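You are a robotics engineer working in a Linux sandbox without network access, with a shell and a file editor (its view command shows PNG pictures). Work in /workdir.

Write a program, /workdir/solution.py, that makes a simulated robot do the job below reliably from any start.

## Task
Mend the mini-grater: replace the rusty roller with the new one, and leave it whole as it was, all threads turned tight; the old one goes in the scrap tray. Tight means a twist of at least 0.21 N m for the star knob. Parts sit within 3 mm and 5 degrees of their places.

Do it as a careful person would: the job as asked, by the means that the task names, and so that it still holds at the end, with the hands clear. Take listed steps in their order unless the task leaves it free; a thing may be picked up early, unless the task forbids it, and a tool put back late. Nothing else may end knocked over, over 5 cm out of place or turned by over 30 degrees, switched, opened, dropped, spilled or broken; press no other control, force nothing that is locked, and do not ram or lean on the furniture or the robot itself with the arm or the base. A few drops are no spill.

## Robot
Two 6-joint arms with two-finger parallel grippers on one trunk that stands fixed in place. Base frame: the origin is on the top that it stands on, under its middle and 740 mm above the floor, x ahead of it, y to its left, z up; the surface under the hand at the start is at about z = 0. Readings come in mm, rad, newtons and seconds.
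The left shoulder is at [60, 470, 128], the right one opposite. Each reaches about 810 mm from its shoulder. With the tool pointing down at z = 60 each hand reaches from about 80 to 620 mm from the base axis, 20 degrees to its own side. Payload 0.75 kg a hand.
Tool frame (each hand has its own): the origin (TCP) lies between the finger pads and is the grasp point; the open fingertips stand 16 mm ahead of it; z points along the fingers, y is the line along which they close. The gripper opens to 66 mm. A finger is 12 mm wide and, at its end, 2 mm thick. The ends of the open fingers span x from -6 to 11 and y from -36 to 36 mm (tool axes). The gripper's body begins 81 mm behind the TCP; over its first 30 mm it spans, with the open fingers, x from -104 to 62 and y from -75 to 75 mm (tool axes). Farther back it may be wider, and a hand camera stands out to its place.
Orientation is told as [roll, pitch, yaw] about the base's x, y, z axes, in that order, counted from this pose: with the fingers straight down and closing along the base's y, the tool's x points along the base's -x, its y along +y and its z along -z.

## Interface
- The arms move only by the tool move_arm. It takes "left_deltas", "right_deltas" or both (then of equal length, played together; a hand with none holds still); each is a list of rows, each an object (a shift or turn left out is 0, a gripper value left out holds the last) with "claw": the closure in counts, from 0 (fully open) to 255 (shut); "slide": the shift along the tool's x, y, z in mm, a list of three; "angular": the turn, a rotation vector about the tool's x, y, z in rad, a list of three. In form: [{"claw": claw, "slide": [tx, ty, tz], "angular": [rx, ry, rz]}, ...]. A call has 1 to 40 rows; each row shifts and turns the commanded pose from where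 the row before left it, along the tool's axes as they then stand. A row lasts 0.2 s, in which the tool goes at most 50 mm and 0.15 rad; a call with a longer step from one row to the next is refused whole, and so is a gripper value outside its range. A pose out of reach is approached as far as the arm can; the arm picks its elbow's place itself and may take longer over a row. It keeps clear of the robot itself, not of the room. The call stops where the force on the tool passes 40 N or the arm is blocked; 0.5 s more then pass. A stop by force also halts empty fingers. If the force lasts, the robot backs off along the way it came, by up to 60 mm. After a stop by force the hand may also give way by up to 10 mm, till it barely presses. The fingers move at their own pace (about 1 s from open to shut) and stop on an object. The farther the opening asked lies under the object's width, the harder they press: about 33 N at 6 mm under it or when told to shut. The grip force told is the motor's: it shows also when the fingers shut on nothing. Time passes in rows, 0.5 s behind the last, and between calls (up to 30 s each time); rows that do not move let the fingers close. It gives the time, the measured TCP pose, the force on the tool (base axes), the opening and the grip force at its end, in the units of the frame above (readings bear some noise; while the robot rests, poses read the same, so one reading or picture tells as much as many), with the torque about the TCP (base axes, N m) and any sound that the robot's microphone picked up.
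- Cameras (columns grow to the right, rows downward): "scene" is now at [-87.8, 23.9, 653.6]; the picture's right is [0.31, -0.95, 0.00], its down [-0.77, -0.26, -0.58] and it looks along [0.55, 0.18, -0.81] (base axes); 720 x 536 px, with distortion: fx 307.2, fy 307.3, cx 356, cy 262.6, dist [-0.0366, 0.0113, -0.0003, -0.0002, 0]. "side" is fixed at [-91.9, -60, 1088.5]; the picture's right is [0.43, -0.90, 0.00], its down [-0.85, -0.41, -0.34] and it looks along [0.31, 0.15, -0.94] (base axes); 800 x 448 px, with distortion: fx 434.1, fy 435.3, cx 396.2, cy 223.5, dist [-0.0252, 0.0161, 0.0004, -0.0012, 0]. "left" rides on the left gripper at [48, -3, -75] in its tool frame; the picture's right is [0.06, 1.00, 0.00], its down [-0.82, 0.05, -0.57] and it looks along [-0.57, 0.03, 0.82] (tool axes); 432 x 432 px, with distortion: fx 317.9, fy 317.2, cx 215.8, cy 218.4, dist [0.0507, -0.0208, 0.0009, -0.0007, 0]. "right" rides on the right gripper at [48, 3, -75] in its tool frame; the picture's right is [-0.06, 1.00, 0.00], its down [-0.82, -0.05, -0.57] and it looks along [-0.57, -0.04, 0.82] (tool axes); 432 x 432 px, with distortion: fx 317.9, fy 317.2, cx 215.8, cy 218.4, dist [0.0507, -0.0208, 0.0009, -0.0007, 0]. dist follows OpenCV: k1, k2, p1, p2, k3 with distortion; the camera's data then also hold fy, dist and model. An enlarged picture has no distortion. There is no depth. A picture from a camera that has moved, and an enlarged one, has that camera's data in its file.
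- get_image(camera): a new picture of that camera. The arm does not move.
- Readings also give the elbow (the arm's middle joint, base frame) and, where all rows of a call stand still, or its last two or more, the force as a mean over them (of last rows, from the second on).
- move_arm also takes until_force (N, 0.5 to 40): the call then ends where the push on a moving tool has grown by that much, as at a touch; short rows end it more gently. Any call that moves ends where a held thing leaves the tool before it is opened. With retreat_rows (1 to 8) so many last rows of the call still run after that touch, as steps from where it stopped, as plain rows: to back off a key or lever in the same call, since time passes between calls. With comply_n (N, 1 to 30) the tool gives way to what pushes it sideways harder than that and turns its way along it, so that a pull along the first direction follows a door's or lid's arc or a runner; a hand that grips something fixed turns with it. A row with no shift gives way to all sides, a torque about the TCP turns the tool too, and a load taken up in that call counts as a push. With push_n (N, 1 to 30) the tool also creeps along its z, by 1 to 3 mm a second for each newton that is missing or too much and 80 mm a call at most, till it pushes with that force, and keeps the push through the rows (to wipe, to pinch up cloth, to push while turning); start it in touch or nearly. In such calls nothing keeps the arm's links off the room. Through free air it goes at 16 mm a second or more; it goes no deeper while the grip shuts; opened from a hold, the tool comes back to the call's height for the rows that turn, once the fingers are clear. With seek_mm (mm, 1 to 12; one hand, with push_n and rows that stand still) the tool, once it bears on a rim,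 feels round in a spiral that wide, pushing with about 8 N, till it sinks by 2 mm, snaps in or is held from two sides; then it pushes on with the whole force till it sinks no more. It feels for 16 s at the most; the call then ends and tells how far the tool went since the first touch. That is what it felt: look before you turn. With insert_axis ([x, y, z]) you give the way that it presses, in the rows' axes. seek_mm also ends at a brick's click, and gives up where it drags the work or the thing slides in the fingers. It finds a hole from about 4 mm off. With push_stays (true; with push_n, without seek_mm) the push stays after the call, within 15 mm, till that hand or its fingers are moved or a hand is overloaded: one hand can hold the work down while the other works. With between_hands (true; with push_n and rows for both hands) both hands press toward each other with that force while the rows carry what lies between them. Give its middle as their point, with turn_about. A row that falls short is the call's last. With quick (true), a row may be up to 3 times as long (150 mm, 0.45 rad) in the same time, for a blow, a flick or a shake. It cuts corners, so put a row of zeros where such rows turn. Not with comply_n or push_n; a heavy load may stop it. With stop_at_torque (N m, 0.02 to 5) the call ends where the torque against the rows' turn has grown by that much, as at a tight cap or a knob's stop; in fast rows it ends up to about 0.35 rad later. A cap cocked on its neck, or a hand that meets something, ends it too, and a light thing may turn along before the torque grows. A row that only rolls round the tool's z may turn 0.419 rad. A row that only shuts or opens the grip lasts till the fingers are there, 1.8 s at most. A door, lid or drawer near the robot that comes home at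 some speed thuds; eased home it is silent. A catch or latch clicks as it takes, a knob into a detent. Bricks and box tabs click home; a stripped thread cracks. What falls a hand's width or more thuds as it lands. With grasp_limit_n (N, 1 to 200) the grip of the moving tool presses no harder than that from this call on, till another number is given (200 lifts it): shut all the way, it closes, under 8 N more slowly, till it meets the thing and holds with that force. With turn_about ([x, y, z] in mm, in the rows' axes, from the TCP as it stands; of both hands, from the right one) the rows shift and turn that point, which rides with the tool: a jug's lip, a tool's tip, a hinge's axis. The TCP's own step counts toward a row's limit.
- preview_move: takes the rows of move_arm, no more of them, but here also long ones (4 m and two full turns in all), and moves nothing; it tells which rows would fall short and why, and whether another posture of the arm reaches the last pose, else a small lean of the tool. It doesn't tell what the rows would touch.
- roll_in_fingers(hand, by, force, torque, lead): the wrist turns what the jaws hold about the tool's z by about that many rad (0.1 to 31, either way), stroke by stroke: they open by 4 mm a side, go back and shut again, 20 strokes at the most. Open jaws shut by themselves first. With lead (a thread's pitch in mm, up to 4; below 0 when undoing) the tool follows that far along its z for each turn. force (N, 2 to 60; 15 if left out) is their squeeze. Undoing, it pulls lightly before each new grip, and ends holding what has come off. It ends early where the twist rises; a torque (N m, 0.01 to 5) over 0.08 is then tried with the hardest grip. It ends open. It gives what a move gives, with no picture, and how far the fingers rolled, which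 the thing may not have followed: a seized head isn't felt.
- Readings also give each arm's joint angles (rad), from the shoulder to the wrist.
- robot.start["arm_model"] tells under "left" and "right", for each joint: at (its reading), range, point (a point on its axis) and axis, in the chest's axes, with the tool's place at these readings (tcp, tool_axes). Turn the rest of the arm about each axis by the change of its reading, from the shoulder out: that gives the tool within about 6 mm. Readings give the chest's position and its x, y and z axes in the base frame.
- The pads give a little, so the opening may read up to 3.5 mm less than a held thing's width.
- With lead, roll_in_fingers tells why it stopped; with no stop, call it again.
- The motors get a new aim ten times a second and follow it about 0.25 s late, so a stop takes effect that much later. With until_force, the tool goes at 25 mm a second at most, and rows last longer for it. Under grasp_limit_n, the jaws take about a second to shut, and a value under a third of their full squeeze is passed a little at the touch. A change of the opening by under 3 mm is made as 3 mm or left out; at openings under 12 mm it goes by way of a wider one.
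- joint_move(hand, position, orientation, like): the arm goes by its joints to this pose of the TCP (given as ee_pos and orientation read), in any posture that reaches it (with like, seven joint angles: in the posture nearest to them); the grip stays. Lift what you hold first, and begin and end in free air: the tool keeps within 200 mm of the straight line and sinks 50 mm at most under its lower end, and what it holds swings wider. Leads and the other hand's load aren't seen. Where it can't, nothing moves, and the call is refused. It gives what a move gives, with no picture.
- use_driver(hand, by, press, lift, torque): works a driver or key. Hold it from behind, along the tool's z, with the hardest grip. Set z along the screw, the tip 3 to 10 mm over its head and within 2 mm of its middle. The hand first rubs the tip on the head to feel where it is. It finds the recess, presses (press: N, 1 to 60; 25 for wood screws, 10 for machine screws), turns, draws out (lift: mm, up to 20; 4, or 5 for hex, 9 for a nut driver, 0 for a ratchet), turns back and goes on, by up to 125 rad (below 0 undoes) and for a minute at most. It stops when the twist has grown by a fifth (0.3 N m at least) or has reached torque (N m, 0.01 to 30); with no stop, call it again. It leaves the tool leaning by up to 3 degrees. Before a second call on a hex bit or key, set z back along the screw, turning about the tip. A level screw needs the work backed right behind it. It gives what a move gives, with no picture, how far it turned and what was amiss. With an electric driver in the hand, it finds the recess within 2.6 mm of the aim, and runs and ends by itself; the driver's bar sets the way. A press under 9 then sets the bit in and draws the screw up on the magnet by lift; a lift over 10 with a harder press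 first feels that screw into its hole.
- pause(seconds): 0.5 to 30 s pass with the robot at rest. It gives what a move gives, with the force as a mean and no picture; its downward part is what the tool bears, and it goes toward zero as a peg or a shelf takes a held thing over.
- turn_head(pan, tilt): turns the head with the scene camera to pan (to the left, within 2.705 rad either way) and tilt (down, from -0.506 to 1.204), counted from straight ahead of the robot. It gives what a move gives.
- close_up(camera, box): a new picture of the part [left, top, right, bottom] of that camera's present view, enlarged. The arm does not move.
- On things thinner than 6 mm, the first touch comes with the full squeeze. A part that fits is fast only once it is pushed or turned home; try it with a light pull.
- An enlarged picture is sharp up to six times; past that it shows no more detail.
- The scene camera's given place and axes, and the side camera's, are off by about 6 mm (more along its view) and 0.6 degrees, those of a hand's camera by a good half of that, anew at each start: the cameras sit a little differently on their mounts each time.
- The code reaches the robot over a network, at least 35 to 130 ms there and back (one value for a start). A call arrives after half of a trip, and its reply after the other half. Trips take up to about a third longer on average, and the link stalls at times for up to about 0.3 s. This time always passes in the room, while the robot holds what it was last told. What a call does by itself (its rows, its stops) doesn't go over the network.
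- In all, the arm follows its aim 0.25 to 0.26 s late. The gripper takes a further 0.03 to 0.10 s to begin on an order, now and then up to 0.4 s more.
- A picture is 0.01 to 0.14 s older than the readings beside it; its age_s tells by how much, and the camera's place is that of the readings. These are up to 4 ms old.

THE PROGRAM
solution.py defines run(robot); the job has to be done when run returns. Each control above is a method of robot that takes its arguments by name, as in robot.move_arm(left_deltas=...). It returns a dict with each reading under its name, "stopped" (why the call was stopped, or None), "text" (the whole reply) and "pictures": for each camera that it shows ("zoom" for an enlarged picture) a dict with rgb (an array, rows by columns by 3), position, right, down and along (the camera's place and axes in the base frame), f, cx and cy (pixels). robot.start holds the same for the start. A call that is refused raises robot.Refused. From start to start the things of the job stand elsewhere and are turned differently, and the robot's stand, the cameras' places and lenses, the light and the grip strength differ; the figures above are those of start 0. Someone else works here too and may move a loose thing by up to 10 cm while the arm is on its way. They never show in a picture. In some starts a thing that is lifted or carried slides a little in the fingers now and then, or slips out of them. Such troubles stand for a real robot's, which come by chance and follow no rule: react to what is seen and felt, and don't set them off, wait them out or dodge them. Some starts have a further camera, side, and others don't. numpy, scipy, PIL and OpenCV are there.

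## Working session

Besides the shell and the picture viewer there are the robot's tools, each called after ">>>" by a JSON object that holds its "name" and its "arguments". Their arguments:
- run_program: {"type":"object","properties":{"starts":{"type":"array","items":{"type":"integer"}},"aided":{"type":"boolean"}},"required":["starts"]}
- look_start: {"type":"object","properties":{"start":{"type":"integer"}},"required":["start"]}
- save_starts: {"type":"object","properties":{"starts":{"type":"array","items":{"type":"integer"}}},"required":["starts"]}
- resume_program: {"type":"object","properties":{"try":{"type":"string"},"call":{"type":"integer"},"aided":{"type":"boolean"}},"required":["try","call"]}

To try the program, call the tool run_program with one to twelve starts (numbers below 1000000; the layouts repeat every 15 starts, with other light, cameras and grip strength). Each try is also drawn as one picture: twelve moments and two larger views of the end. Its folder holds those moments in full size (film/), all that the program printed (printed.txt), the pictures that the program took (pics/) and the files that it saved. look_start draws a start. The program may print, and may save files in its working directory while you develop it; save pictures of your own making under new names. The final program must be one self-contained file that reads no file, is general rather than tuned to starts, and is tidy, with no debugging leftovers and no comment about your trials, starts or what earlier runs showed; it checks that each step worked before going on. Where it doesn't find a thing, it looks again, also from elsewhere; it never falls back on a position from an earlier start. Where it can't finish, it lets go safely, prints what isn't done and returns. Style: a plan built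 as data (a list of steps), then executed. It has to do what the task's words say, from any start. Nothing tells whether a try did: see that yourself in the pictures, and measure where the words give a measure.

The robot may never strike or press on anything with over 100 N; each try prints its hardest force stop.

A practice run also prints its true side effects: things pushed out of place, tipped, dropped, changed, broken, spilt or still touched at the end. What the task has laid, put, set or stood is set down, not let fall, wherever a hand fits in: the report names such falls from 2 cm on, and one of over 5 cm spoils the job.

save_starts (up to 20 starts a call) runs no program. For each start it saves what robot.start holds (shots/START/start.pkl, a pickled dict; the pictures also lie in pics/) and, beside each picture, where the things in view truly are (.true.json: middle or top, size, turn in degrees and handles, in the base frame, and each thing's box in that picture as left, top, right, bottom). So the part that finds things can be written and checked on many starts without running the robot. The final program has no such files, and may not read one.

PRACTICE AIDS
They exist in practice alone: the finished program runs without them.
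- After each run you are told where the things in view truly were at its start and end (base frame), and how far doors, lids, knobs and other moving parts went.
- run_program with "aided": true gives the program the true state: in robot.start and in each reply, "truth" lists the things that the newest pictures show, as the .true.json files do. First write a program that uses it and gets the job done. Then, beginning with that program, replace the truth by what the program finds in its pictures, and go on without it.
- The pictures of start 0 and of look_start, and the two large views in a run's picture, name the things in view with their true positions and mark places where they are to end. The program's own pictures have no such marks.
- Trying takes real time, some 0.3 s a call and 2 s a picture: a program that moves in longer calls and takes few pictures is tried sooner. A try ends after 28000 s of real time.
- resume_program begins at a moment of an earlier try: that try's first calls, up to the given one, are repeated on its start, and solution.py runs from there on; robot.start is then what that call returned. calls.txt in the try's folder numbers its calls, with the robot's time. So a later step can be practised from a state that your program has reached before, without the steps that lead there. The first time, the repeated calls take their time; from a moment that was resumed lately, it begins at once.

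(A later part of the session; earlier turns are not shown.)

```bash
cd /workdir; cat dev/g_work.py
```

```text
# ---------------------------------------------------------------- choosing hands, grips and places

def ease(hand, T, lift):
    """How comfortably the hand works at T and that far above it: 0 at the limit of its reach, 1 well within."""
    try:
        postures = [hand.joints_for(P) for P in (T, raised(T, lift))]
    except Trouble:
        return 0.0
    spare = min(min(q[2] - 0.5, 3 * hand.chain.spare(q) - 0.4) for q in postures)
    return float(np.clip(spare / 0.4, 0, 1))


def stays_above(T, bulk, ground):
    """Whether the gripper at T is above the ground: its fingertips just so, its body with room to spare."""
    return np.all(apply(T, bulk)[:, 2] + np.clip(bulk[:, 2] / 10, -8, 1) > ground)


def room_for(cell, relief, T, bulk):
    """How far the gripper at T stays clear of the things; below 0 where it meets one, or the ground."""
    return relief.clearance(apply(T, bulk)) if stays_above(T, bulk, cell.ground(apply(T, bulk))) else -10


def nearest_hand(cell, T):
    return min(cell.hands, key=lambda hand: hand.radius(T))


def knob_pose(cell, hand, part, turn):
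    """The tool at a mounted knob, turned from where the fingers stand beside the hopper."""
    return cell.free_pose(part) @ tool([0, 0, part.hold], -hand.side * 90 * DEG + turn)


def delivery(cell, hand, part, grip, target):
    """The tool's pose with the part at the target, or None if that grip won't do for it."""
    T = target @ inv(grip)
    if isinstance(part, Knob):
        return knob_pose(cell, hand, part, 0) if tilt(T) > 172 * DEG and hand is nearest_hand(cell, target) else None
    return T if isinstance(part, Roller) or tilt(T) > 168 * DEG else None


def stance(part, grip):
    """How a part in that grip is put down with the fingers closing along y: as upright as a lean of the tool allows."""
    held = DOWNWARD @ grip[:3, :3]
    angle = next((angle for angle in part.tilts if tilt(held) < (angle + 52) * DEG), 0) * DEG
    goal = np.array([np.copysign(np.sin(angle), held[0, 2]), 0, np.cos(angle)])
    return part.resting(rot(unit(np.cross(held[:, 2], goal)) * np.arccos(np.clip(held[:, 2] @ goal, -1, 1))) @ held)


def grip_options(cell, part, target, without=()):
    """Merit, hand and grip for each way to take the part.

    Those with which it can go straight to the target come first, then those with which it can be set more upright."""
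    relief, bulk, options = Relief(cell.things([part, *without])), gripper_bulk(part.opening), []
    body = apply(part.T, part.bulk)
    lying = raised(part.T, max(0.0, (cell.ground(body) - body[:, 2]).max()))
    for grip in part.grips():
        T, parked = lying @ inv(grip), stance(part, grip)
        room, gain = room_for(cell, relief, T, bulk), tilt(part.T) - tilt(parked)
        if room < 0 or tilt(T) < 125 * DEG or gain < -10 * DEG or not stays_above(parked @ inv(grip), bulk, 0):
            continue
        for hand in cell.hands:
            comfort = ease(hand, T, APPROACH + 30 * isinstance(part, Roller)) if hand.radius(T) > 150 else 0
            if comfort == 0:
                continue
            end = None if target is None else delivery(cell, hand, part, grip, target)
            end_room = 18 if end is None or isinstance(part, Knob) else room_for(cell, relief, end, bulk)
            end_comfort = 0 if end is None or end_room < 0 else ease(hand, end, APPROACH + 30 * isinstance(part, Roller))
            ends, spare = ([T, end], min(room, end_room)) if end_comfort else ([T], room)
            facing = min(unit(hand.chain.shoulder[:2] - P[:2, 3]) @ unit(P[:2, 0]) for P in ends)
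            lean = (2 * (np.pi - tilt(T)) + np.pi - tilt(parked @ inv(grip))) / DEG
            merit = (np.sqrt(min(comfort, end_comfort or 1)) + 0.8 * np.sqrt(min(spare, 18) / 18) + 0.1 * facing - lean / 200
                     - norm(inv(grip)[:3, 3] - [0, 0, part.hold]) / 200 - max(hand.radius(P) for P in ends) / 1000)
            use = 2 if end_comfort else 1.5 * (gain > 30 * DEG)
            options.append((merit + use * (0.2 if room < 3 else 1), hand, grip))
    return sorted(options, key=lambda option: -option[0])


def best_spot(cell, hand, part, grip, others):
    """The free spot on the board nearest to the part's seat where the hand can put it down among the others.

    A knob that can't be put upright yet gets the room for the grip that will turn it further."""
    relief, home = Relief(others), cell.frame.T @ part.seat
    needed = Relief([thing for thing in others if thing is cell.tray or (isinstance(thing, Roller) and not thing.mounted)])
    parked, tools = stance(part, grip), [inv(grip)]
    if isinstance(part, Knob) and tilt(parked) > 25 * DEG:
        tools.append(inv(parked) @ part.across(parked, 0, 48 * DEG if tilt(parked) > 135 * DEG else 0, 8))
    fingers = np.vstack([apply(P, gripper_bulk(part.opening)) for P in tools])
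    berth = 48 if np.ptp(part.bulk[:, 2]) > 60 else 21
    options = []
    for turn in range(-150, 181, 30) if isinstance(part, Knob) else (0, 90, -90, 180):
        level = flat([0, 0, 0], (turn - hand.side * 90) * DEG) @ parked
        extent = np.abs(apply(level, part.bulk)).max(0) + 8
        for x in np.arange(extent[0] - BOARD_HALF[0], BOARD_HALF[0] - extent[0], 8):
            for y in np.arange(extent[1] - BOARD_HALF[1], BOARD_HALF[1] - extent[1], 12):
                T = cell.board.T @ nudged(level, [x, y, 0])
                if 230 < hand.radius(T) < 520:
                    behind = gap(T, home)[0] / 10 * (berth > 40)
                    options.append((48 - behind - norm((T - home)[:2, 3]) / 8 - abs(turn) / 10, T))
    best = -np.inf, None
    for bound, T in sorted(options, key=lambda option: -option[0]):
        body = apply(T, part.bulk)
        if bound <= best[0]:
            break
        if relief.headroom(body * [1, 1, 0], 12) > 0:
            room = min(relief.clearance(body), relief.clearance(apply(T, fingers)) + 6)
            merit = bound - 2 * (24 - room) - 40 * (needed.headroom(body * [1, 1, 0], berth) < 0)
            if room >= 12 and merit > best[0] and all(ease(hand, T @ P, 60) > 0.5 for P in tools):
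                best = merit, T
    if best[1] is None:
        raise Trouble(f"there is no free spot for the {part.name}")
    return best[1]


def choose_spot(cell, hand, keep_clear=()):
    """Where to put the held part by; a knob leaves room for the large parts that come off after it."""
    part, others = hand.load, cell.things() + list(keep_clear)
    for later in (cell.parts["hopper"], cell.parts["clamp"]):
        if isinstance(part, Knob) and later.mounted and cell.parts["rusty roller"].mounted:
            ghost, taker = Thing(later.name, later.shape), nearest_hand(cell, later.T)
            ghost.T = best_spot(cell, taker, later, inv(tool([0, 0, later.hold], -taker.side * 90 * DEG)), others)
            others.append(ghost)
    return best_spot(cell, hand, part, part.grip, others)


# ---------------------------------------------------------------- handling the parts

def above_seat(cell, part, T):
    """How far the part at T is above its seat on the grater; infinite if it is somewhere else."""
    miss = gap(T, cell.frame.T @ part.seat)
    return miss[2] if norm(miss[:2]) < 10 and miss[2] > -10 else np.inf


def lift(cell, hand, part, T):
    """Shuts the fingers on the part at T, lifts it clear and measures how it sits in them; tells whether it came."""
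    hand.fingers(0)
    start, was_mounted = hand.pose, part.mounted
    hand.load, part.grip = part, inv(start) @ T
    if not hand.holds():
        hand.load, part.sure = None, False
        hand.fingers(part.opening)
        raise Trouble(f"the fingers missed the {part.name}")
    part.grip[1, 3] -= apply(part.grip, part.pinched()[0])[1]
    part.mounted = False
    if not hand.draw(max(12, part.entry + 6 - above_seat(cell, part, T))):
        hand.lower(start, 0)
        hand.load, part.mounted = None, was_mounted
        hand.fingers(part.opening)
        return False
    cell.check_grip(hand)
    return True


def approach(cell, hand, part, grip):
    """Brings the open fingers over the part; tells whether it is there, and still there at a second look."""
    cell.travel(hand, part.drawn_back(part.T @ inv(grip), APPROACH), part.opening)
    if part.mounted:
        if not cell.take_bearings(hand):
            raise Trouble("the grater is not seen where it stood")
        return True
    for off, turned, limit in ((5, 5, 14), (3, 3, 3.5)):
        T = cell.sight(hand, part, off, turned)
        if T is None or norm(gap(T, part.T)[:3]) > limit or abs(tilt(part.settled(T)) - tilt(part.T)) > 14 * DEG:
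            part.sure = spot(cell, hand, part, area_round(part.T, 50))
            if not part.sure:
                raise Trouble(f"the {part.name} is not where it was")
            return False
        if isinstance(part, Knob):
            T = T @ flat([0, 0, 0], -rotvec(inv(part.T) @ T)[2])
        part.seen_at(T)
        if off == 5:
            hand.move(part.drawn_back(part.T @ inv(grip), APPROACH - 8), within=2)
    return True


def make_room(cell, part, target):
    """Puts by the loose part that keeps the hands from this one."""
    for other in sorted(cell.things([part]), key=lambda other: norm(gap(other.T, part.T)[:2])):
        if isinstance(other, Part) and not other.mounted and other.name != "rusty roller" and grip_options(cell, other, None):
            options = grip_options(cell, part, target, [other])
            if options:
                ghost = Thing("gripper", gripper_screen(part.opening))
                ghost.T = part.T @ inv(options[0][2])
                hand = pick(cell, other)
                return set_down(cell, hand, choose_spot(cell, hand, [ghost]))
    part.sure = False
    raise Trouble(f"no hand gets at the {part.name}")


def pick(cell, part, target=None):
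    """Takes a part that is loose, or mounted but free; gives the hand that holds it."""
    for _ in range(4):
        options = grip_options(cell, part, target)
        if not options:
            make_room(cell, part, target)
            continue
        merit, hand, grip = options[0]
        log("   grip choice", part.name, hand.name, round(merit, 2), len(options), round(180 - tilt(part.T @ inv(grip)) / DEG), round(tilt(part.T) / DEG), inv(grip)[:3, 3])
        if approach(cell, hand, part, grip):
            hand.arrive(part.T @ inv(grip), 0.6 if part.mounted else 1.0)
            if not lift(cell, hand, part, part.T):
                raise Trouble(f"the {part.name} does not come off")
            return hand
    raise Trouble(f"the {part.name} can't be taken")


def let_go(hand):
    """Opens the fingers and rises from the part."""
    part = hand.load
    part.seen_at(hand.pose @ part.grip)
    hand.load = None
    hand.fingers(part.opening)
    hand.move(part.drawn_back(hand.pose, APPROACH), pace=8)


def set_down(cell, hand, T):
    """Puts the held part down gently at T."""
    part = hand.load
    cell.travel(hand, raised(T @ inv(part.grip), 30))
    cell.check_grip(hand)
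    if isinstance(part, Knob):
        T = T @ flat([0, 0, 0], rotvec(inv(T) @ hand.pose @ part.grip)[2])
    hand.move(raised(T @ inv(part.grip), 10), pace=8, within=3)
    if hand.lower(T @ inv(part.grip), 18) > 7:
        raise Trouble(f"something is in the way of the {part.name}")
    let_go(hand)
    T = cell.sight(hand, part)
    if T is not None:
        part.seen_at(T)
    elif not spot(cell, hand, part, area_round(part.T, 50)):
        part.sure = False
        raise Trouble(f"the {part.name} did not stay where it was put")


def fetch(cell, part, target):
    """Gets the part into a hand so that it can go to the target, if need be by way of a free spot; gives the hand."""
    for _ in range(6):
        hand = cell.holder(part) or pick(cell, part, target)
        end = delivery(cell, hand, part, part.grip, target)
        if end is not None and ease(hand, end, APPROACH) > 0:
            if isinstance(part, Knob) or Relief(cell.things()).clearance(apply(end, gripper_bulk(part.width))) >= 0:
                return hand
        set_down(cell, hand, choose_spot(cell, hand))
    raise Trouble(f"the {part.name} can't be taken the right way")


def line_up_over(cell, hand, engaged):
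    """Brings the held part over the grater so that sinking by the shoulder leads it to that pose."""
    part = hand.load
    hand.move(hand.hover(engaged @ inv(part.grip), 13), pace=8, within=3)
    hand.line_up(engaged @ inv(part.grip), part.grip[:3, 3], within=1.0)
    cell.take_bearings(hand)
    cell.check_grip(hand)
    if not isinstance(part, (Knob, Roller)):
        cell.cross_check(hand)
    hand.line_up(engaged @ inv(part.grip), part.grip[:3, 3])


def seat(cell, hand, target):
    """Leads the held part onto the grater and down to the target."""
    part = hand.load
    entry = part.entry - above_seat(cell, part, target)
    cell.travel(hand, raised(target @ inv(part.grip), entry + 25))
    cell.take_bearings(hand)
    cell.check_grip(hand)
    for aside in ((0, 0), (0, 0), (0, 0.8), (0, -0.8), (0.8, 0), (-0.8, 0)):
        engaged = nudged(target, [*aside, entry - 4])
        line_up_over(cell, hand, engaged)
        for beyond in (1, 4):
            above = gap(hand.pose @ part.grip, engaged)[2]
            if above > 1 and hand.push < 12:
                hand.sink(above + beyond)
                log("   sink", show6(gap(hand.pose @ part.grip, engaged)), round(hand.push, 1))
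        if gap(hand.pose @ part.grip, engaged)[2] < 1.5:
            cell.check_grip(hand)
            if hand.lower(target @ inv(part.grip), 4) < 4:
                return
        log("   not in", show6(gap(hand.pose @ part.grip, target)))
        if not hand.draw(entry + 8 - gap(hand.pose @ part.grip, target)[2]):
            break
        cell.check_grip(hand)
        if delivery(cell, hand, part, part.grip, target) is None:
            break
    raise Trouble(f"the {part.name} does not go on")


def stand_at_knob(cell, hand, part):
    """Brings the open fingers round a mounted knob; gives the posture in the middle of a stroke."""
    T = knob_pose(cell, hand, part, 0)
    cell.travel(hand, raised(T, 22), part.opening)
    if not cell.take_bearings(hand):
        raise Trouble("the grater is not seen where it stood")
    hand.arrive(T)
    return hand.q.copy()


def regrip(cell, hand, part, q, angle):
    """Opens the fingers, turns them to that angle and mends the hand's place if it has drifted."""
    hand.twist(q, np.linspace(hand.twist_angle(q), angle, 4)[1:], part.opening)
    miss = gap(hand.read, hand.chain.forward(np.r_[q[:5], hand.q[5]])[0])
    if norm(miss[:2]) > 1.5 or abs(miss[2]) > 3.5:
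        hand.arrive(knob_pose(cell, hand, part, angle))
        q[:5] = hand.q[:5]


def unscrew(cell, part):
    """Turns a knob off its stud and lifts it; gives the hand that holds it."""
    hand = nearest_hand(cell, part.T)
    for due in (40, 46, 58, 82):
        q = stand_at_knob(cell, hand, part)
        while part.strokes < due:
            part.strokes += 1
            regrip(cell, hand, part, q, -STROKE / 2)
            hand.twist(q, np.linspace(-STROKE / 2, STROKE / 2, 4)[1:], 0)
            if hand.stopped or abs(hand.width - part.width) > 4:
                raise Trouble(f"the fingers lost the {part.name}")
        if lift(cell, hand, part, flat(cell.free_pose(part)[:3, 3], heading(hand.pose))):
            return hand
    raise Trouble(f"the {part.name} does not come off")


def tighten(cell, hand, part):
    """Turns a mounted knob down its stud till it is tight."""
    q, running = stand_at_knob(cell, hand, part), [0.1]
    for stroke in range(60):
        regrip(cell, hand, part, q, STROKE / 2)
        angle = hand.twist(q, np.linspace(STROKE / 2, -STROKE / 2, 9)[1:], 0, stop_at_torque=0.12)
        if abs(hand.width - part.width) > 4:
            raise Trouble(f"the fingers lost the {part.name}")
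        idle = np.median(running)
        running.append(hand.moment[2])
        if hand.stopped or hand.moment[2] > idle + 0.1:
            log("   stroke", stroke, round(angle / DEG), hand.moment[2], idle)
            for angle in np.arange(angle, -STROKE / 2, -2.5 * DEG):
                hand.twist(q, [angle] * 4)
                log("      ", round(angle / DEG), hand.moment[2], round((hand.twist_angle(q) - angle) / DEG, 1))
                if hand.moment[2] > idle + TIGHT:
                    hand.relax()
                    hand.fingers(part.opening)
                    hand.move(raised(hand.pose, 25), pace=8)
                    return
    raise Trouble(f"the {part.name} does not get tight")
```

```bash
cd /workdir; cat dev/h_plan.py dev/z_run.py; cat dev/t18.py; cat dev/c_shapes.py
```

```text
# ---------------------------------------------------------------- the steps of the plan

def survey(cell):
    look_round(cell)
    for thing in (cell.board, cell.tray, cell.parts["new roller"]):
        locate(cell, thing)
    spot(cell, cell.head, cell.rest, WORKPLACE)


def calibrate(cell):
    for hand in cell.hands:
        side = hand.side
        cell.travel(hand, tool([330, side * 260, 200], -side * 60 * DEG))
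        if not hand.find_mount():
            raise Trouble(f"the {hand.name} hand's camera does not see its fingers")
        along, seen = np.clip(120 - side * cell.frame.T[1, 3], 100, 240), 0
        for x, y, z, yaw in ((-20, along, 240, 20), (0, along + 30, 200, 120), (0, along, 200, 90)):
            cell.travel(hand, cell.frame.T @ tool([x, side * y, z], -side * yaw * DEG))
            seen += cell.take_bearings(hand)
        if seen < 2:
            raise Trouble(f"the {hand.name} hand's camera does not see the grater")


def take_off(cell, name):
    part = cell.parts[name]
    hand = cell.holder(part)
    if not hand and not part.mounted and Relief([cell.frame]).headroom(apply(part.T, part.bulk) * [1, 1, 0], 6) > 0:
        return
    hand = hand or (unscrew(cell, part) if isinstance(part, Knob) and part.mounted else pick(cell, part))
    set_down(cell, hand, choose_spot(cell, hand))


def in_tray(cell, part):
    points = apply(inv(cell.tray.T) @ part.T, part.bulk)
    return not cell.holder(part) and np.all(np.abs(points[:, :2]) < (45, 75)) and points[:, 2].max() < 54


def scrap(cell, name):
    def bed():
        turn = heading(part.T, 1) - heading(cell.tray.T, 1)
        return cell.tray.T @ flat([0, 0, TRAY_FLOOR + part.foot], turn - wrap(turn, np.pi))

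    part = cell.parts[name]
    if in_tray(cell, part):
        return
    hand = fetch(cell, part, bed())
    for _ in range(2):
        cell.travel(hand, raised(bed(), 50) @ inv(part.grip))
        T = cell.sight(hand, cell.tray, 6, 3)
        if T is None or norm(gap(T, cell.tray.T)[:2]) > 15:
            cell.tray.sure = False
            raise Trouble("the tray is not where it was")
        cell.tray.seen_at(raised(T, BOARD - T[2, 3]))
    set_down(cell, hand, bed())
    if not in_tray(cell, part):
        raise Trouble(f"the {name} does not lie in the tray")


def check_seat(cell, hand, part, target):
    """Makes sure that a part, just let go of at the target, sits in its place."""
    cell.take_bearings(hand)
    part.T = target
    T = cell.sight(hand, part, 3, 2)
    if T is None:
        part.sure = False
        raise Trouble(f"the {part.name} is not seen in its place")
    part.seen_at(T)
    miss = gap(part.T, target @ flat([0, -part.aside, 0]))
    if norm(miss[:2]) > part.tolerance or abs(miss[2]) > 3 or norm(miss[3:5]) > 5 * DEG:
        raise Trouble(f"the {part.name} does not sit in its place")


def put_on(cell, name):
    part = cell.parts[name]
    target = cell.free_pose(part)
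    hand = fetch(cell, part, target)
    if isinstance(part, Knob):
        target = flat(target[:3, 3], heading(knob_pose(cell, hand, part, STROKE / 2) @ part.grip))
    seat(cell, hand, target)
    if isinstance(part, Knob):
        hand.twist(hand.q.copy(), -np.arange(1, 4) * STROKE / 3)
    let_go(hand)
    check_seat(cell, hand, part, target)
    part.mounted = True


def screw_tight(cell, name):
    part = cell.parts[name]
    hand = nearest_hand(cell, part.T)
    tighten(cell, hand, part)
    check_seat(cell, hand, part, cell.frame.T @ part.seat)


def clear_away(cell):
    for hand in cell.hands:
        cell.travel(hand, cell.home(hand), OPEN)


def inspect(cell):
    """With the hands out of the way: is the grater still there, and the rusty roller still in the tray?"""
    look_round(cell)
    scrap(cell, "rusty roller")
    clear_away(cell)


PLAN = [
    ("find the grater", look_round),
    ("calibrate the arms on the grater", calibrate),
    ("find the board, the tray and the new roller", survey),
    ("take off the left knob", take_off, "left knob"),
    ("take off the right knob", take_off, "right knob"),
    ("take off the hopper", take_off, "hopper"),
    ("take off the clamp", take_off, "clamp"),
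    ("lay the rusty roller in the scrap tray", scrap, "rusty roller"),
    ("put in the new roller", put_on, "new roller"),
    ("put on the clamp", put_on, "clamp"),
    ("put on the hopper", put_on, "hopper"),
    ("put on the left knob", put_on, "left knob"),
    ("turn the left knob tight", screw_tight, "left knob"),
    ("put on the right knob", put_on, "right knob"),
    ("turn the right knob tight", screw_tight, "right knob"),
    ("look the work over with the hands clear", inspect),
]
ATTEMPTS = 6


# ---------------------------------------------------------------- carrying out the plan

def back_off(cell, hand):
    """Takes the push out of the hand, and the hand up from whatever it is at."""
    if hand.load:
        hand.relax()
    elif hand.squeeze > 5:
        hand.fingers(min(OPEN, max(46, hand.width + 12)))
    if hand.pose[2, 3] < 220:
        hand.move(hand.within_reach(raised(hand.pose, 45)), pace=8)


def recover(cell):
    """After a step has gone wrong: takes the hands up and away, and finds out where all loose things are now."""
    for hand in cell.hands:
        back_off(cell, hand)
    if cell.frame.T is not None:
        look_round(cell)


def put_by(cell, hand):
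    set_down(cell, hand, choose_spot(cell, hand))


def put_down_here(cell, hand):
    hand.lower(hand.pose, hand.pose[2, 3])
    let_go(hand)


def give_up(cell):
    """Puts down what the hands still hold and takes them clear, as far as that can be done."""
    for hand in sorted(cell.hands, key=lambda hand: hand.load is None):
        for measure in (put_by, put_down_here):
            if hand.load:
                works(cell, measure, hand)
        works(cell, back_off, hand)
    works(cell, clear_away)


def works(cell, step, *arguments):
    """Carries out a step; tells whether it worked, and prints why if it didn't."""
    try:
        step(cell, *arguments)
    except Exception as trouble:  # whatever goes wrong, the hands must still get to let go safely
        print(f"Trouble: {trouble}.")
        return False
    return True


def run(robot):
    cell = Cell(robot)
    for index, (label, step, *arguments) in enumerate(PLAN):
        if not any((attempt == 0 or works(cell, recover)) and works(cell, step, *arguments) for attempt in range(ATTEMPTS)):
            give_up(cell)
            print("Not done: " + "; ".join(entry[0] for entry in PLAN[index:]) + ".")
            return
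        print(f"Done: {label}.")
import sys; sys.path.insert(0,'/workdir/dev')
from t10 import *
for n,poses in ((4,{'clamp':(437,-158),'hopper':(350,-329),'left knob':(351,80),'right knob':(186,-255)}),(5,{'clamp':(451,-139),'hopper':(351,-328),'left knob':(188,-257),'right knob':(460,-354)})):
    cell=mkcell(n)
    for k,xy in poses.items(): p=cell.parts[k]; p.mounted=False; p.seen_at(flat([*xy,12]))
    cell.parts['rusty roller'].mounted=False; cell.parts['rusty roller'].seen_at(raised(cell.tray.T,25)); cell.parts['new roller'].mounted=True
    p=cell.parts['clamp']; print(n,[(m,h.name) for m,h,g in grip_options(cell,p,cell.free_pose(p))])
    relief=Relief(cell.things([p]))
    for g in p.grips():
        T=p.T@inv(g); pts=apply(T,gripper_bulk(66)); hr=pts[:,2]-relief.heights(pts,0); k=hr.argmin()
        print('  room',room_for(cell,relief,T,gripper_bulk(66)),hr[k],pts[k],gripper_bulk(66)[k],[(round(h.radius(T)),ease(h,T,36)) for h in cell.hands])

# ---------------------------------------------------------------- the things (mm; x ahead, y along the grater)

BOARD = 12.0          # top of the work board
BOARD_HALF = 170, 430  # half its depth and width
STUD = 88.0           # the studs stand this far to either side of the grater's middle
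SEAT = 81.0           # the clamp lies on the pillars at this height
TRAY_FLOOR = 4.0      # thickness of the scrap tray's floor
TIP = 16.0            # the fingertips stand this far ahead of the TCP
TIP_X = 3.7           # and their middle this far along the tool's x


def finger_shape(width):
    shape = Shape(1.0)
    for side in (1, -1):
        def at(x, y, z):
            return x + TIP_X, side * (width / 2 + y), z
        shape.line(at(5, 0, TIP), at(-5, 0, TIP - 0.25))
        shape.line(at(-5, 0, TIP - 0.25), at(-18.3, 3.7, -20))
        shape.line(at(5, 1, TIP), at(11.4, 19, -20))
    return shape


def finger_screen(width):
    shape = Shape()
    for side in (1, -1):
        corners = [(5, 0, TIP), (-5, 0, TIP), (5, 1, TIP), (-5, 1, TIP),
                   (17, 37, -55), (17, 6, -55), (-31, 7, -55), (-31, 37, -55)]
        shape.hull([(x + TIP_X, side * (width / 2 + y), z) for x, y, z in corners], grow=1.2)
        shape.hull([(x, side * (width / 2 + y), z) for x in (-20, 24) for y in (5, 40) for z in (-45, -80)], grow=1.2)
    return shape


def gripper_screen(width):
    shape = finger_screen(width)
    shape.block((-104, 66), (-75, 75), (-250, -78), "")
    return shape


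def gripper_bulk(width):
    shape = Shape(2.5)
    for side in (1, -1):
        tip = [(x + TIP_X, side * (width / 2 + y), TIP) for x, y in ((5, 0), (5, 1.5), (-5, 1.5), (-5, 0))]
        root = [(x + TIP_X, side * (width / 2 + y), -55) for x, y in ((17, 6), (17, 37), (-31, 37), (-31, 7))]
        shape.outline(tip)
        for a, b in zip(tip, root):
            shape.line(a, b)
    shape.rectangle((31, 66), (-22, 22), -63)
    for y in (25, 50, 75):
        shape.rectangle((-104, 62), (-y, y), -81)
    for x, z in ((-116, -95), (-128, -110)):
        shape.rectangle((x, 70), (-35, 35), z)
    return np.vstack([shape.bulk(), shape.points[np.isclose(shape.points[:, 2], TIP)]])


def frame_shape():
    shape = Shape(3)
    shape.rounded((-50.1, 134.6), (-115, 115), (17.5, 25.6), 2.5)
    for side in (1, -1):
        shape.rounded((-23.7, 23.7), sorted((side * 41.3, side * 99.9)), (21, 71.5), 2)
        shape.block((-23.7, 23.7), sorted((side * 55.1, side * 99.9)), (68.5, SEAT), "top sides")
        shape.cylinder((0, side * STUD, 0), 2, (SEAT, 107), 4.15, "barrel")
        for way in (1, -1):
            cheek = [(way * x, z) for x, z in ((23.7, 68.5), (23.7, SEAT), (8.9, SEAT), (6.3, 77.4), (6.3, 68.5))]
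            shape.hull([(x, side * y, z) for x, z in cheek for y in (41.3, 55.1)])
            shape.outline([(x, side * 41.3, z) for x, z in cheek])
            for x, z in cheek[:4]:
                shape.line((x, side * 41.3, z), (x, side * 55.1, z))
    chute = [(-47.8, -40.2, 29.9), (16.8, -40.2, 45.2), (16.8, 40.2, 45.2), (-47.8, 40.2, 29.9)]
    shape.outline(chute)
    shape.hull(chute + [(x, y, z - 1) for x, y, z in chute])
    motor = (94.5, 0, 60.6)
    shape.cylinder(motor, 1, (-64.2, 34.2), 34)
    shape.cylinder(motor, 1, (-82, -70), 34.6)
    shape.cylinder(motor, 1, (-88, 40), 28, "")
    shape.rectangle((81.6, 108.2), (-40.2, 10.3), 95.1)
    shape.rounded((15, 119), (40.7, 59.4), (20, 72.7), 4)
    shape.cylinder((12.5, 0, 51.4), 1, (31.3, 41), 9.7, "first barrel")
    return shape


def clamp_shape():
    shape = Shape(2.5)
    for side in (1, -1):
        shape.block((-28, 28), sorted((side * 40, side * 102)), (0.5, 10), "")
        shape.block(sorted((side * 23.5, side * 28)), (-41, 41), (0.5, 10), "")
        shape.ring((0, side * STUD, 10), 2, 4.35)
        for x in (-28, 28):
            shape.line((x, side * 102, 0.5), (x, side * 102, 10))
    for z in (0.5, 10):
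        shape.rectangle((-28, 28), (-102, 102), z)
        shape.rectangle((-23.5, 23.5), (-40, 40), z)
    return shape


def hopper_shape():
    shape = Shape(2.5)
    for side in (1, -1):
        shape.block((-26, 26), sorted((side * 42, side * 102)), (0, 2), "")
        shape.block(sorted((side * 23.3, side * 26)), (-42.3, 42.3), (0, 75), "")
        shape.block((-26, 26), sorted((side * 39.8, side * 42.3)), (0, 75), "")
        shape.ring((0, side * STUD, 2), 2, 4.5)
        shape.line((-26, side * 102, 2), (26, side * 102, 2))
        for x in (-26, 26):
            shape.line((x, side * 42.3, 2), (x, side * 102, 2))
            shape.line((x, side * 42.3, 2), (x, side * 42.3, 75))
    shape.rectangle((-26, 26), (-42.3, 42.3), 75)
    for z in (0, 75):
        shape.rectangle((-23.3, 23.3), (-39.8, 39.8), z)
    return shape


def knob_shape():
    def star(angles, z, inset=0.0):
        radius = 15.3 + 1.05 * np.cos(6 * angles) - inset
        return np.column_stack([radius * np.cos(angles), radius * np.sin(angles), np.full(len(angles), z)])

    shape = Shape(1.2)
    angles = np.arange(72) * 5 * DEG
    for z in (8.4, 21):
        shape.add(star(angles, z), star(angles + 0.01, z) - star(angles - 0.01, z), "star")
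    shape.outline([(4.75 * np.cos(a), 4.75 * np.sin(a), 21) for a in angles[::12]])
    shape.cylinder((0, 0, 0), 2, (8.4, 21), 14.2, "")
    shape.cylinder((0, 0, 0), 2, (0, 8.4), 8.1, "first")
    for lobe in angles[:36:12]:
        shape.hull(np.vstack([star(lobe + np.array([-8, 8, 172, 188]) * DEG, z, 0.2) for z in (8.4, 21)]))
    return shape


def roller_shape():
    shape = Shape(2)
    shape.cylinder((0, 0, 0), 1, (-37.4, 28.65), 21.25)
    shape.cylinder((0, 0, 0), 1, (28.65, 39), 16, "last")
    shape.cylinder((0, 0, 0), 1, (-53, 53), 5.8)
    return shape


def tray_shape():
    shape = Shape(3)
    corners = [(34, 63.5), (-34, 63.5), (-34, -63.5), (34, -63.5)]
    shape.outline([(x + 10 * np.cos(a), y + 10 * np.sin(a), 23.5)
                   for k, (x, y) in enumerate(corners) for a in (k + np.arange(4) / 3) * np.pi / 2])
    for side in (1, -1):
        shape.block(sorted((side * 40, side * 44)), (-66, 66), (0, 23), "")
        shape.block((-36, 36), sorted((side * 69.5, side * 73.5)), (0, 23), "")
    return shape


def rest_shape():
    shape = Shape(3)
    shape.block((-28, 28), (-60, 60), (0, 5.5))
    for x in (-10, 10):
        for y in (-47, 47):
            shape.block((x - 3.5, x + 3.5), (y - 3.5, y + 3.5), (5.5, 34), "top sides")
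    return shape


def board_shape():
    shape = Shape(8)
    shape.block(*[(-half, half) for half in BOARD_HALF], (-BOARD, 0), "top foot")
    return shape
```

```bash
cd /workdir; cat dev/d_arm.py; cat dev/a_geom.py
```

```text
# ---------------------------------------------------------------- an arm

class Trouble(Exception):
    """A step did not work out."""


DOWNWARD = np.diag([-1.0, 1.0, -1.0])
JOINTS = [0, 1, 3, 4, 5, 6]
OPEN = 66.0
SUBSETS = [[joint for k, joint in enumerate((0, 2, 3, 4, 5)) if bits >> k & 1] for bits in range(1, 32)]


def tool(position, yaw, lean=0.0):
    """Fingers down; at yaw 0 the camera is on the robot's side; a lean tips the wrist toward the camera."""
    return pose(position, rot([0, 0, yaw]) @ DOWNWARD @ rot([0, -lean, 0]))


def claw(width):
    return int(np.clip(round(255 * (1 - width / OPEN)), 0, 255))


class Chain:
    """Kinematics of one arm."""

    def __init__(self, start, name):
        model = start["arm_model"][name]
        chest = pose(start["chest position"], Rotation.from_matrix(np.array(start["chest axes"]).T).as_matrix())
        self.at, self.range = np.array(model["at"])[JOINTS], np.array(model["range"])[JOINTS]
        self.points = apply(chest, np.array(model["point"])[JOINTS])
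        self.axes = unit(np.array(model["axis"])[JOINTS] @ chest[:3, :3].T)
        self.tcp = chest @ pose(model["tcp"], Rotation.from_matrix(np.array(model["tool_axes"]).T).as_matrix())
        self.shoulder = self.points[1]

    def forward(self, q):
        T, axes, points = np.eye(4), [], []
        for axis, point, angle in zip(self.axes, self.points, q - self.at):
            axes.append(T[:3, :3] @ axis)
            points.append(apply(T, point))
            turn = rot(axis * angle)
            T = T @ pose(point - turn @ point, turn)
        T = T @ self.tcp
        return T, np.vstack([np.cross(axes, T[:3, 3] - np.array(points)).T, np.array(axes).T])

    def solve(self, T, q=None):
        """Joint angles for T near q, or in the usual elbow-up posture; None if there are none."""
        if q is None:
            out = T[:3, 3] - self.shoulder
            q = np.array([self.axes[0, 2] * np.arctan2(out[1], out[0]), 0.1, 1.3, 0.0, 1.7, 0.0])
            here, jacobian = self.forward(q)
            q[5] = wrap(heading(T, 1) - heading(here, 1)) * np.sign(jacobian[5, 5])
        q = np.array(q, float)
        for _ in range(40):
            here, jacobian = self.forward(q)
            step = np.linalg.lstsq(jacobian, gap(T, here), rcond=None)[0]
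            q += step * min(1.0, 0.3 / max(np.abs(step).max(), 1e-12))
            if np.abs(step).max() < 1e-6:
                return q
        return None

    def spare(self, q):
        """How far the joint that is nearest to an end of its range stays from it."""
        return min((q - self.range[:, 0]).min(), (self.range[:, 1] - q).min())

    def reaches(self, T, margin=0.1):
        q = self.solve(T)
        return q is not None and q[2] > 0.42 + margin and self.spare(q) > margin


class Hand:
    """One arm with its gripper and camera. Poses handed in and out are true ones, not the motors' readings."""

    FRICTION = np.array([2.5, 6, 7, 4, 3, 3]) * 1e-3

    def __init__(self, robot, name):
        self.robot, self.name, self.side = robot, name, 1 if name == "left" else -1
        self.chain = Chain(robot.start, name)
        self.load = None
        self.take(robot.start)
        self.aim = self.read.copy()
        self.mount = np.eye(4)
        self.errors = np.zeros(9)
        self.covariance = np.diag(np.r_[np.full(6, 2.2 * DEG), 6, 6, 3] ** 2)
        self.sightings = []
        self.local = np.zeros(6), self.q
        self.lens = View(robot.start["pictures"][name])
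        self.lens.in_hand = inv(self.read) @ self.lens.told

    def take(self, reply):
        def get(key):
            return np.array(reply[f"{self.name}_{key}"], float)
        self.read = pose(get("ee_pos"), Rotation.from_euler("xyz", get("orientation")).as_matrix() @ DOWNWARD)
        angles = get("joint angles")[JOINTS]
        solved = self.chain.solve(self.read, angles)
        self.q = angles if solved is None else solved
        self.width, self.squeeze = float(get("width")), float(get("gripper_force"))
        self.force, self.moment = get("wrist_force"), get("moment")
        self.stopped = reply["stopped"]

    def holds(self):
        width = self.load.pinched()[1]
        return abs(self.width - width) < min(4, 0.75 * width) and "left the tool" not in (self.stopped or "")

    # -- where the hand truly is

    def modelled(self, q, errors):
        return nudged(self.chain.forward(q + errors[:6])[0], errors[6:])

    def nearby(self, q):
        residual, there = self.local
        return residual * np.exp(-np.sum(((q - there) / [0.4, 0.4, 0.6, 0.6, 0.6, 3.0]) ** 2))

    @property
    def pose(self):
        return nudged(self.modelled(self.q, self.errors), self.nearby(self.q))

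    @property
    def doubt(self):
        """Covariance of the hand's pose."""
        jacobian = np.hstack([self.chain.forward(self.q)[1], np.eye(6, 3)])
        return jacobian @ self.covariance @ jacobian.T + leeway(1.2, 1.2, 1.5, 0.4, 0.4, 0.4)

    def joints_for(self, T):
        q = self.chain.solve(T)
        for _ in range(2):
            if q is not None:
                q = self.chain.solve(nudged(T, -self.nearby(q - self.errors[:6]) - np.r_[self.errors[6:], 0, 0, 0]), q)
        if q is None:
            raise Trouble(f"the {self.name} arm does not reach {np.round(T[:3, 3])}")
        return q - self.errors[:6]

    def within_reach(self, T):
        """T, drawn toward the shoulder as far as it takes for the arm to reach it."""
        inward = unit((self.chain.shoulder - T[:3, 3]) * [1, 1, 0])
        for step in range(0, 100, 10):
            try:
                self.joints_for(nudged(T, step * inward))
            except Trouble:
                continue
            return nudged(T, step * inward)
        return T

    def learn(self, seen, covariance):
        """Takes in a sighting of the hand's true pose: refits the joints' offsets and the arm's foot."""
        play = leeway(0.8, 0.8, 1.0, 0.25, 0.25, 0.25)
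        self.sightings = [s for s in self.sightings if np.abs(s[0] - self.q).max() > 0.05]
        self.sightings.append((self.q, seen, np.linalg.inv(covariance + play)))
        for _ in range(4):
            information = np.diag(1 / np.r_[np.full(6, 2.2 * DEG), 6, 6, 3] ** 2)
            pull = -information @ self.errors
            for q, T, weight in self.sightings:
                jacobian = np.hstack([self.chain.forward(q + self.errors[:6])[1], np.eye(6, 3)])
                miss = gap(T, self.modelled(q, self.errors))
                trust = 1.0 if len(self.sightings) < 3 else 1 / (1 + miss @ weight @ miss / 25)
                information += trust * jacobian.T @ weight @ jacobian
                pull += trust * jacobian.T @ weight @ miss
            self.covariance = np.linalg.inv(information)
            self.errors = self.errors + self.covariance @ pull
        self.local = play @ np.linalg.solve(play + covariance, gap(seen, self.modelled(self.q, self.errors))), self.q

    # -- moving

    def play(self, steps, **options):
        """Commands (pose as the motors count, opening or None) pairs, a row each unless that is too long."""
        rows, aim = [], self.aim
        for T, width in steps:
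            begin, way = aim, gap(T, aim)
            most = 0.14 if norm(way[3:] @ T[:3, :2]) > 1e-6 else 0.41
            count = int(max(1, np.ceil(norm(way[:3]) / 45), np.ceil(norm(way[3:]) / most)))
            for k in range(1, count + 1):
                step, aim = inv(aim), nudged(begin, way * k / count)
                step = step @ aim
                rows.append(({"slide": step[:3, 3].tolist(), "angular": rotvec(step).tolist()}, aim))
                if width is not None:
                    rows[-1][0]["claw"] = claw(width)
        for first in range(0, len(rows), 40):
            batch = rows[first:first + 40]
            self.take(self.robot.move_arm(**{f"{self.name}_deltas": [row for row, _ in batch]}, **options))
            self.aim = self.read.copy() if self.stopped else batch[-1][1]
            if self.stopped:
                log("   stop:", self.stopped)
                break

    def aim_for(self, q, way):
        """The aim that brings the joints to q, each moving the given way (0: resting within its friction)."""
        lead = way * self.FRICTION
        lead[1] += (way[1] - 1) / 2 * max(0.0, self.radius(self.chain.forward(q)[0]) / 12000 - 0.006)
        return self.chain.forward(q + lead)[0]

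    def radius(self, T):
        return norm((T[:3, 3] - self.chain.shoulder)[:2])

    def line_to(self, q, pace):
        """Aims that lead the tool on a straight line to the pose of these joint angles."""
        shift = self.chain.forward(q)[0][:3, 3] - self.read[:3, 3]
        turns = np.abs(q - self.q)
        count = int(max(1, np.ceil(norm(shift) / pace), np.ceil(turns[:5].max() / 0.1), np.ceil(turns[5] / 0.14)))
        aims, last = [], self.q
        for share in np.arange(1, count + 1) / count:
            between = self.q + share * (q - self.q)
            here = self.chain.solve(pose(self.read[:3, 3] + share * shift, self.chain.forward(between)[0][:3, :3]), between)
            here = between if here is None else here
            aims.append(self.aim_for(here, np.clip((here - last) * count / 0.004, -1, 1)))
            last = here
        return aims

    def steer(self, aims, q, width=None, trust=0.5):
        """Plays aims that are meant to end at q; what is left over corrects the idea of where the aim lies."""
        self.play([(aim, width) for aim in aims])
        if self.load and not self.holds():
            part, self.load = self.load, None
            part.T, part.sure = self.pose @ part.grip, False
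            self.fingers(part.opening)
            raise Trouble(f"the {part.name} slipped out of the fingers")
        if self.stopped:
            raise Trouble(f"the {self.name} arm was stopped: {self.stopped}")
        miss = gap(self.read, self.chain.forward(q)[0])
        if norm(miss[:3]) < 15:
            self.aim = nudged(self.aim, trust * miss)

    def go(self, T, pace=25.0, width=None, trust=0.5):
        q = self.joints_for(T)
        self.steer(self.line_to(q, pace), q, width, trust)

    def move(self, T, pace=25.0, width=None, within=6.0):
        """Goes to T through free air."""
        for _ in range(4):
            self.go(T, pace, width)
            if norm(gap(T, self.pose)[:3]) < within:
                return
        if norm(gap(T, self.pose)[:3]) > 12:
            raise Trouble(f"the {self.name} arm falls short of {np.round(T[:3, 3])}")

    def fingers(self, width):
        self.play([(self.aim, width)])

    def relax(self):
        """Takes the push out of the arm where it stands."""
        self.steer([self.aim_for(self.q, np.zeros(6))], self.q, trust=0)

    @property
    def push(self):
        """The upward force on the tool that the shoulder feels, its friction included."""
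        swing = self.chain.forward(self.q)[1][:3, 1]
        return swing @ self.force / swing[2]

    def astray(self, T, point):
        """How far a point of the tool would miss its place at T if the shoulder alone made up the height.

        Gives that step (x, y and three turns) and what each of the other joints does to it."""
        q = self.joints_for(T)
        there, jacobian = self.chain.forward(q)
        jacobian[:3] += np.cross(jacobian[3:].T, there[:3, :3] @ point).T
        jacobian -= np.outer(jacobian[:, 1], jacobian[2] / jacobian[2, 1])
        jacobian = jacobian[[0, 1, 3, 4, 5]]
        return jacobian @ (q - self.q), jacobian

    def line_up(self, T, point=(0, 0, 0), within=0.5, tries=20):
        """Sets all joints but the shoulder for T, so that sinking by the shoulder leads there."""
        scale = within * np.array([1, 1, 1.2 * DEG, 1.2 * DEG, 0.5 * DEG])
        for count in range(tries):
            miss, jacobian = self.astray(T, point)
            miss, jacobian = miss / scale, jacobian / scale[:, None]
            if max(norm(miss[:2]), norm(miss[2:4]), abs(miss[4])) < 1 + count / tries:
                log("   lined up in", count, miss * scale / [1, 1, DEG, DEG, DEG])
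                return True
            options = []
            for joints in SUBSETS:
                step = np.zeros(6)
                step[joints] = np.linalg.lstsq(jacobian[:, joints], miss, rcond=None)[0]
                options.append((np.sum((miss - jacobian @ step) ** 2) + 0.25 * len(joints), step))
            step = min(options, key=lambda option: option[0])[1]
            self.steer([self.aim_for(self.q + step, np.sign(step))], self.q + step)
        log("   not lined up", miss * scale / [1, 1, DEG, DEG, DEG])
        return False

    def hover(self, T, height):
        """The pose from which the shoulder alone lowers the tool by that height to T."""
        q = self.joints_for(T)
        q[1] -= height / self.radius(T)
        return nudged(self.modelled(q, self.errors), self.nearby(q))

    def sink(self, depth):
        """Lowers the tool by the shoulder alone, which leaves the other joints lined up."""
        q, way = self.q.copy(), np.eye(6)[1]
        shares = np.arange(1, np.ceil(depth / 3) + 1) / np.ceil(depth / 3)
        self.steer([self.aim_for(q + way * share * depth / self.radius(self.read), way) for share in shares], q, trust=0)

    def arrive(self, T, within=0.6):
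        """Goes the last centimetres to T, slowly and closely."""
        for _ in range(3):
            self.go(T, pace=6)
            if self.push > 20 or gap(self.pose, T)[2] > 9:
                self.relax()
                raise Trouble(f"something is in the {self.name} hand's way")
            self.line_up(T, within=within)
            if abs(gap(T, self.pose)[2]) < 2:
                break

    def lower(self, T, beyond):
        """Goes straight down to T and at most that far beyond, till the tool bears on something; tells how far above T."""
        left = height = gap(self.pose, T)[2]
        trail = []
        while height > -beyond - 8:
            height -= 6 if height > 4 else 4
            self.go(raised(T, height), pace=3, trust=0)
            before, left = left, gap(self.pose, T)[2]
            trail.append("%.1f,%.1f,%.1f|%d" % (*gap(self.pose, T)[:3], self.push))
            if self.push > 16 or left - height > 8 or (left < 1 and left - height > 3 and before - left < 1):
                break
        log("   lower", *trail)
        self.relax()
        return gap(self.pose, T)[2]

    def draw(self, height, limit=24):
        """Lifts what the fingers hold straight up; gives up where it holds back harder than the limit."""
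        start = self.pose
        trail = []
        for goal in np.arange(6, height + 14, 6):
            self.go(raised(start, goal), pace=3, trust=0)
            risen = gap(self.pose, start)[2]
            trail.append("%.1f,%.1f,%.1f|%d" % (*gap(self.pose, start)[:3], self.push))
            if risen > height or -self.push > limit or goal - risen > 11:
                break
        log("   draw", *trail)
        if risen < height:
            self.relax()
        return risen > height

    def twist_angle(self, q):
        return (self.q[5] - q[5]) * np.sign(self.chain.forward(q)[1][5, 5])

    def twist(self, q, angles, width=None, **options):
        """Turns the wrist alone, through these angles (anticlockwise from above) from the posture q."""
        spin = np.eye(6)[5] * np.sign(self.chain.forward(q)[1][5, 5])
        way = spin * np.sign(angles[-1] - (self.q - q) @ spin)
        first = [] if width is None else [(self.aim, width)]
        self.play(first + [(self.aim_for(q + angle * spin, way), None) for angle in angles], **options)
        return (self.q - q) @ spin

    # -- looking

    def view(self, around=None):
        """A picture of the hand's camera, enlarged to the part that holds these points if any are given."""
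        self.lens.T = self.pose @ self.lens.in_hand
        picture = self.robot.close_up(camera=self.name, box=self.lens.box(around))["pictures"]["zoom"]
        view = View(picture)
        view.in_hand = self.lens.in_hand = inv(self.mount) @ inv(self.read) @ view.told
        view.T = self.pose @ view.in_hand
        view.screens = [(finger_screen(self.width), self.pose)]
        keep("view", self, picture)
        return view

    def find_mount(self):
        """Finds how the camera sits on the gripper, from the fingers in its pictures."""
        fits, prior = [], spread(4, 4, 4, 0.35, 0.35, 0.35)
        for width in (30, 48, OPEN):
            self.play([(self.aim, width)] * 3)
            view = self.view()
            view.T, view.screens = inv(self.read) @ view.told, []
            fit = search(finger_shape(self.width), np.eye(4), [view], prior)
            if fit.score > 0.8:
                fits.append(fit)
        if len(fits) < 2:
            return False
        steps = np.array([gap(fit.T, np.eye(4)) for fit in fits])
        weights = [fit.information - prior * (1 - 1 / len(fits)) for fit in fits]
        self.mount = nudged(np.eye(4), np.linalg.solve(sum(weights), sum(w @ s for w, s in zip(weights, steps))))
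        log(self.name, "mount", show6(gap(self.mount, np.eye(4))), [round(f.score, 2) for f in fits])
        return True

    def carried(self, T):
        """How a step of the hand shifts, in the hand's belief, a thing that stands at T."""
        lever = np.eye(6)
        lever[:3, 3:] = np.cross(T[:3, 3] - self.pose[:3, 3], np.eye(3))
        return lever

    def doubt_at(self, T):
        """Covariance that the doubt about the hand's pose lends to a thing seen at T."""
        return self.carried(T) @ self.doubt @ self.carried(T).T

    def take_bearings(self, shape, T, view):
        """Corrects the hand's pose by its view of a shape that is known to stand at T."""
        prior = np.linalg.inv(self.doubt_at(T))
        fit = search(shape, T, [view], prior)
        seen = T @ inv(fit.T) @ self.pose
        log("   bearings", self.name, self.pose[:3, 3], round(fit.score, 2), fit.count, show6(gap(seen, self.pose)))
        if fit.score < 0.55 or fit.count < 60:
            return False
        back = np.linalg.inv(self.carried(T))
        self.learn(seen, back @ np.linalg.inv(fit.information - 0.9 * prior) @ back.T)
        view.T = self.pose @ view.in_hand
        return True


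class Head:
    """The camera on the head. What it sees of the grater fixes the frame in which all poses are counted."""

    def __init__(self, robot):
        self.robot, self.mount, self.seated = robot, np.eye(4), False
        self.lens = View(robot.start["pictures"]["scene"])

    def turn(self, pan, tilt=1.0):
        self.robot.turn_head(pan=pan, tilt=tilt)
        self.view()

    def view(self, around=None):
        picture = self.robot.close_up(camera="scene", box=self.lens.box(around, 10))["pictures"]["zoom"]
        view = View(picture)
        view.T = self.lens.T = view.told @ self.mount
        keep("head", None, picture)
        return view

    def doubt_at(self, T):
        """Covariance that the doubt about the camera's seat lends to a thing seen at T."""
        lever = np.eye(6)
        lever[:3, 3:] = np.cross(T[:3, 3] - self.lens.T[:3, 3], np.eye(3))
        return lever @ leeway(8, 8, 8, 0.6, 0.6, 0.6) @ lever.T * (not self.seated)

    def learn(self, correction):
        """Takes in the move that brings what the camera sees to where it is."""
        self.mount = self.mount @ inv(self.lens.T) @ correction @ self.lens.T
        self.lens.T, self.seated = correction @ self.lens.T, True
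"""Mends the mini-grater: swaps its rusty roller for the new one and leaves it whole and tight.

Things are found by fitting their known shapes to the edges in the pictures. The grater serves as the landmark
on which the arms correct their readings. PLAN, near the end, lists the steps, and run carries them out.
"""
import cv2
import numpy as np
from scipy.spatial import ConvexHull
from scipy.spatial.transform import Rotation

# ---------------------------------------------------------------- poses (4 x 4, mm and rad)

DEG = np.pi / 180
UP = np.array([0.0, 0.0, 1.0])


def rot(vector):
    return cv2.Rodrigues(np.asarray(vector, float))[0]


def rotvec(matrix):
    return Rotation.from_matrix(matrix[:3, :3]).as_rotvec()


def pose(position=(0, 0, 0), rotation=None):
    T = np.eye(4)
    T[:3, 3] = position
    if rotation is not None:
        T[:3, :3] = rotation
    return T


def flat(position, yaw=0.0):
    return pose(position, rot([0, 0, yaw]))


def inv(T):
    return pose(-T[:3, :3].T @ T[:3, 3], T[:3, :3].T)


def apply(T, points):
    return np.asarray(points, float) @ T[:3, :3].T + T[:3, 3]


def nudged(T, step):
    """T shifted by step[:3] and turned about its own origin by step[3:], in the outer axes."""
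    step = np.r_[step, np.zeros(6 - len(step))]
    return pose(T[:3, 3] + step[:3], rot(step[3:]) @ T[:3, :3])


def gap(A, B):
    """The step that nudges B onto A."""
    return np.r_[A[:3, 3] - B[:3, 3], rotvec(A[:3, :3] @ B[:3, :3].T)]


def raised(T, height):
    return nudged(T, [0, 0, height])


def heading(T, axis=0):
    return np.arctan2(T[1, axis], T[0, axis])


def tilt(T):
    """The angle between the pose's z axis and the vertical."""
    return np.arccos(np.clip(T[2, 2], -1, 1))


def wrap(angle, period=2 * np.pi):
    return (angle + period / 2) % period - period / 2


def norm(vector):
    return float(np.linalg.norm(vector))


def unit(vectors):
    vectors = np.asarray(vectors, float)
    return vectors / np.maximum(np.linalg.norm(vectors, axis=-1, keepdims=True), 1e-9)


def spread(*sigmas):
    """Information matrix of a pose known to these sigmas (three in mm, three in degrees)."""
    return np.diag(1 / (np.array(sigmas, float) * [1, 1, 1, DEG, DEG, DEG]) ** 2)


def leeway(*sigmas):
    """The covariance that goes with spread."""
    return np.linalg.inv(spread(*sigmas))
```

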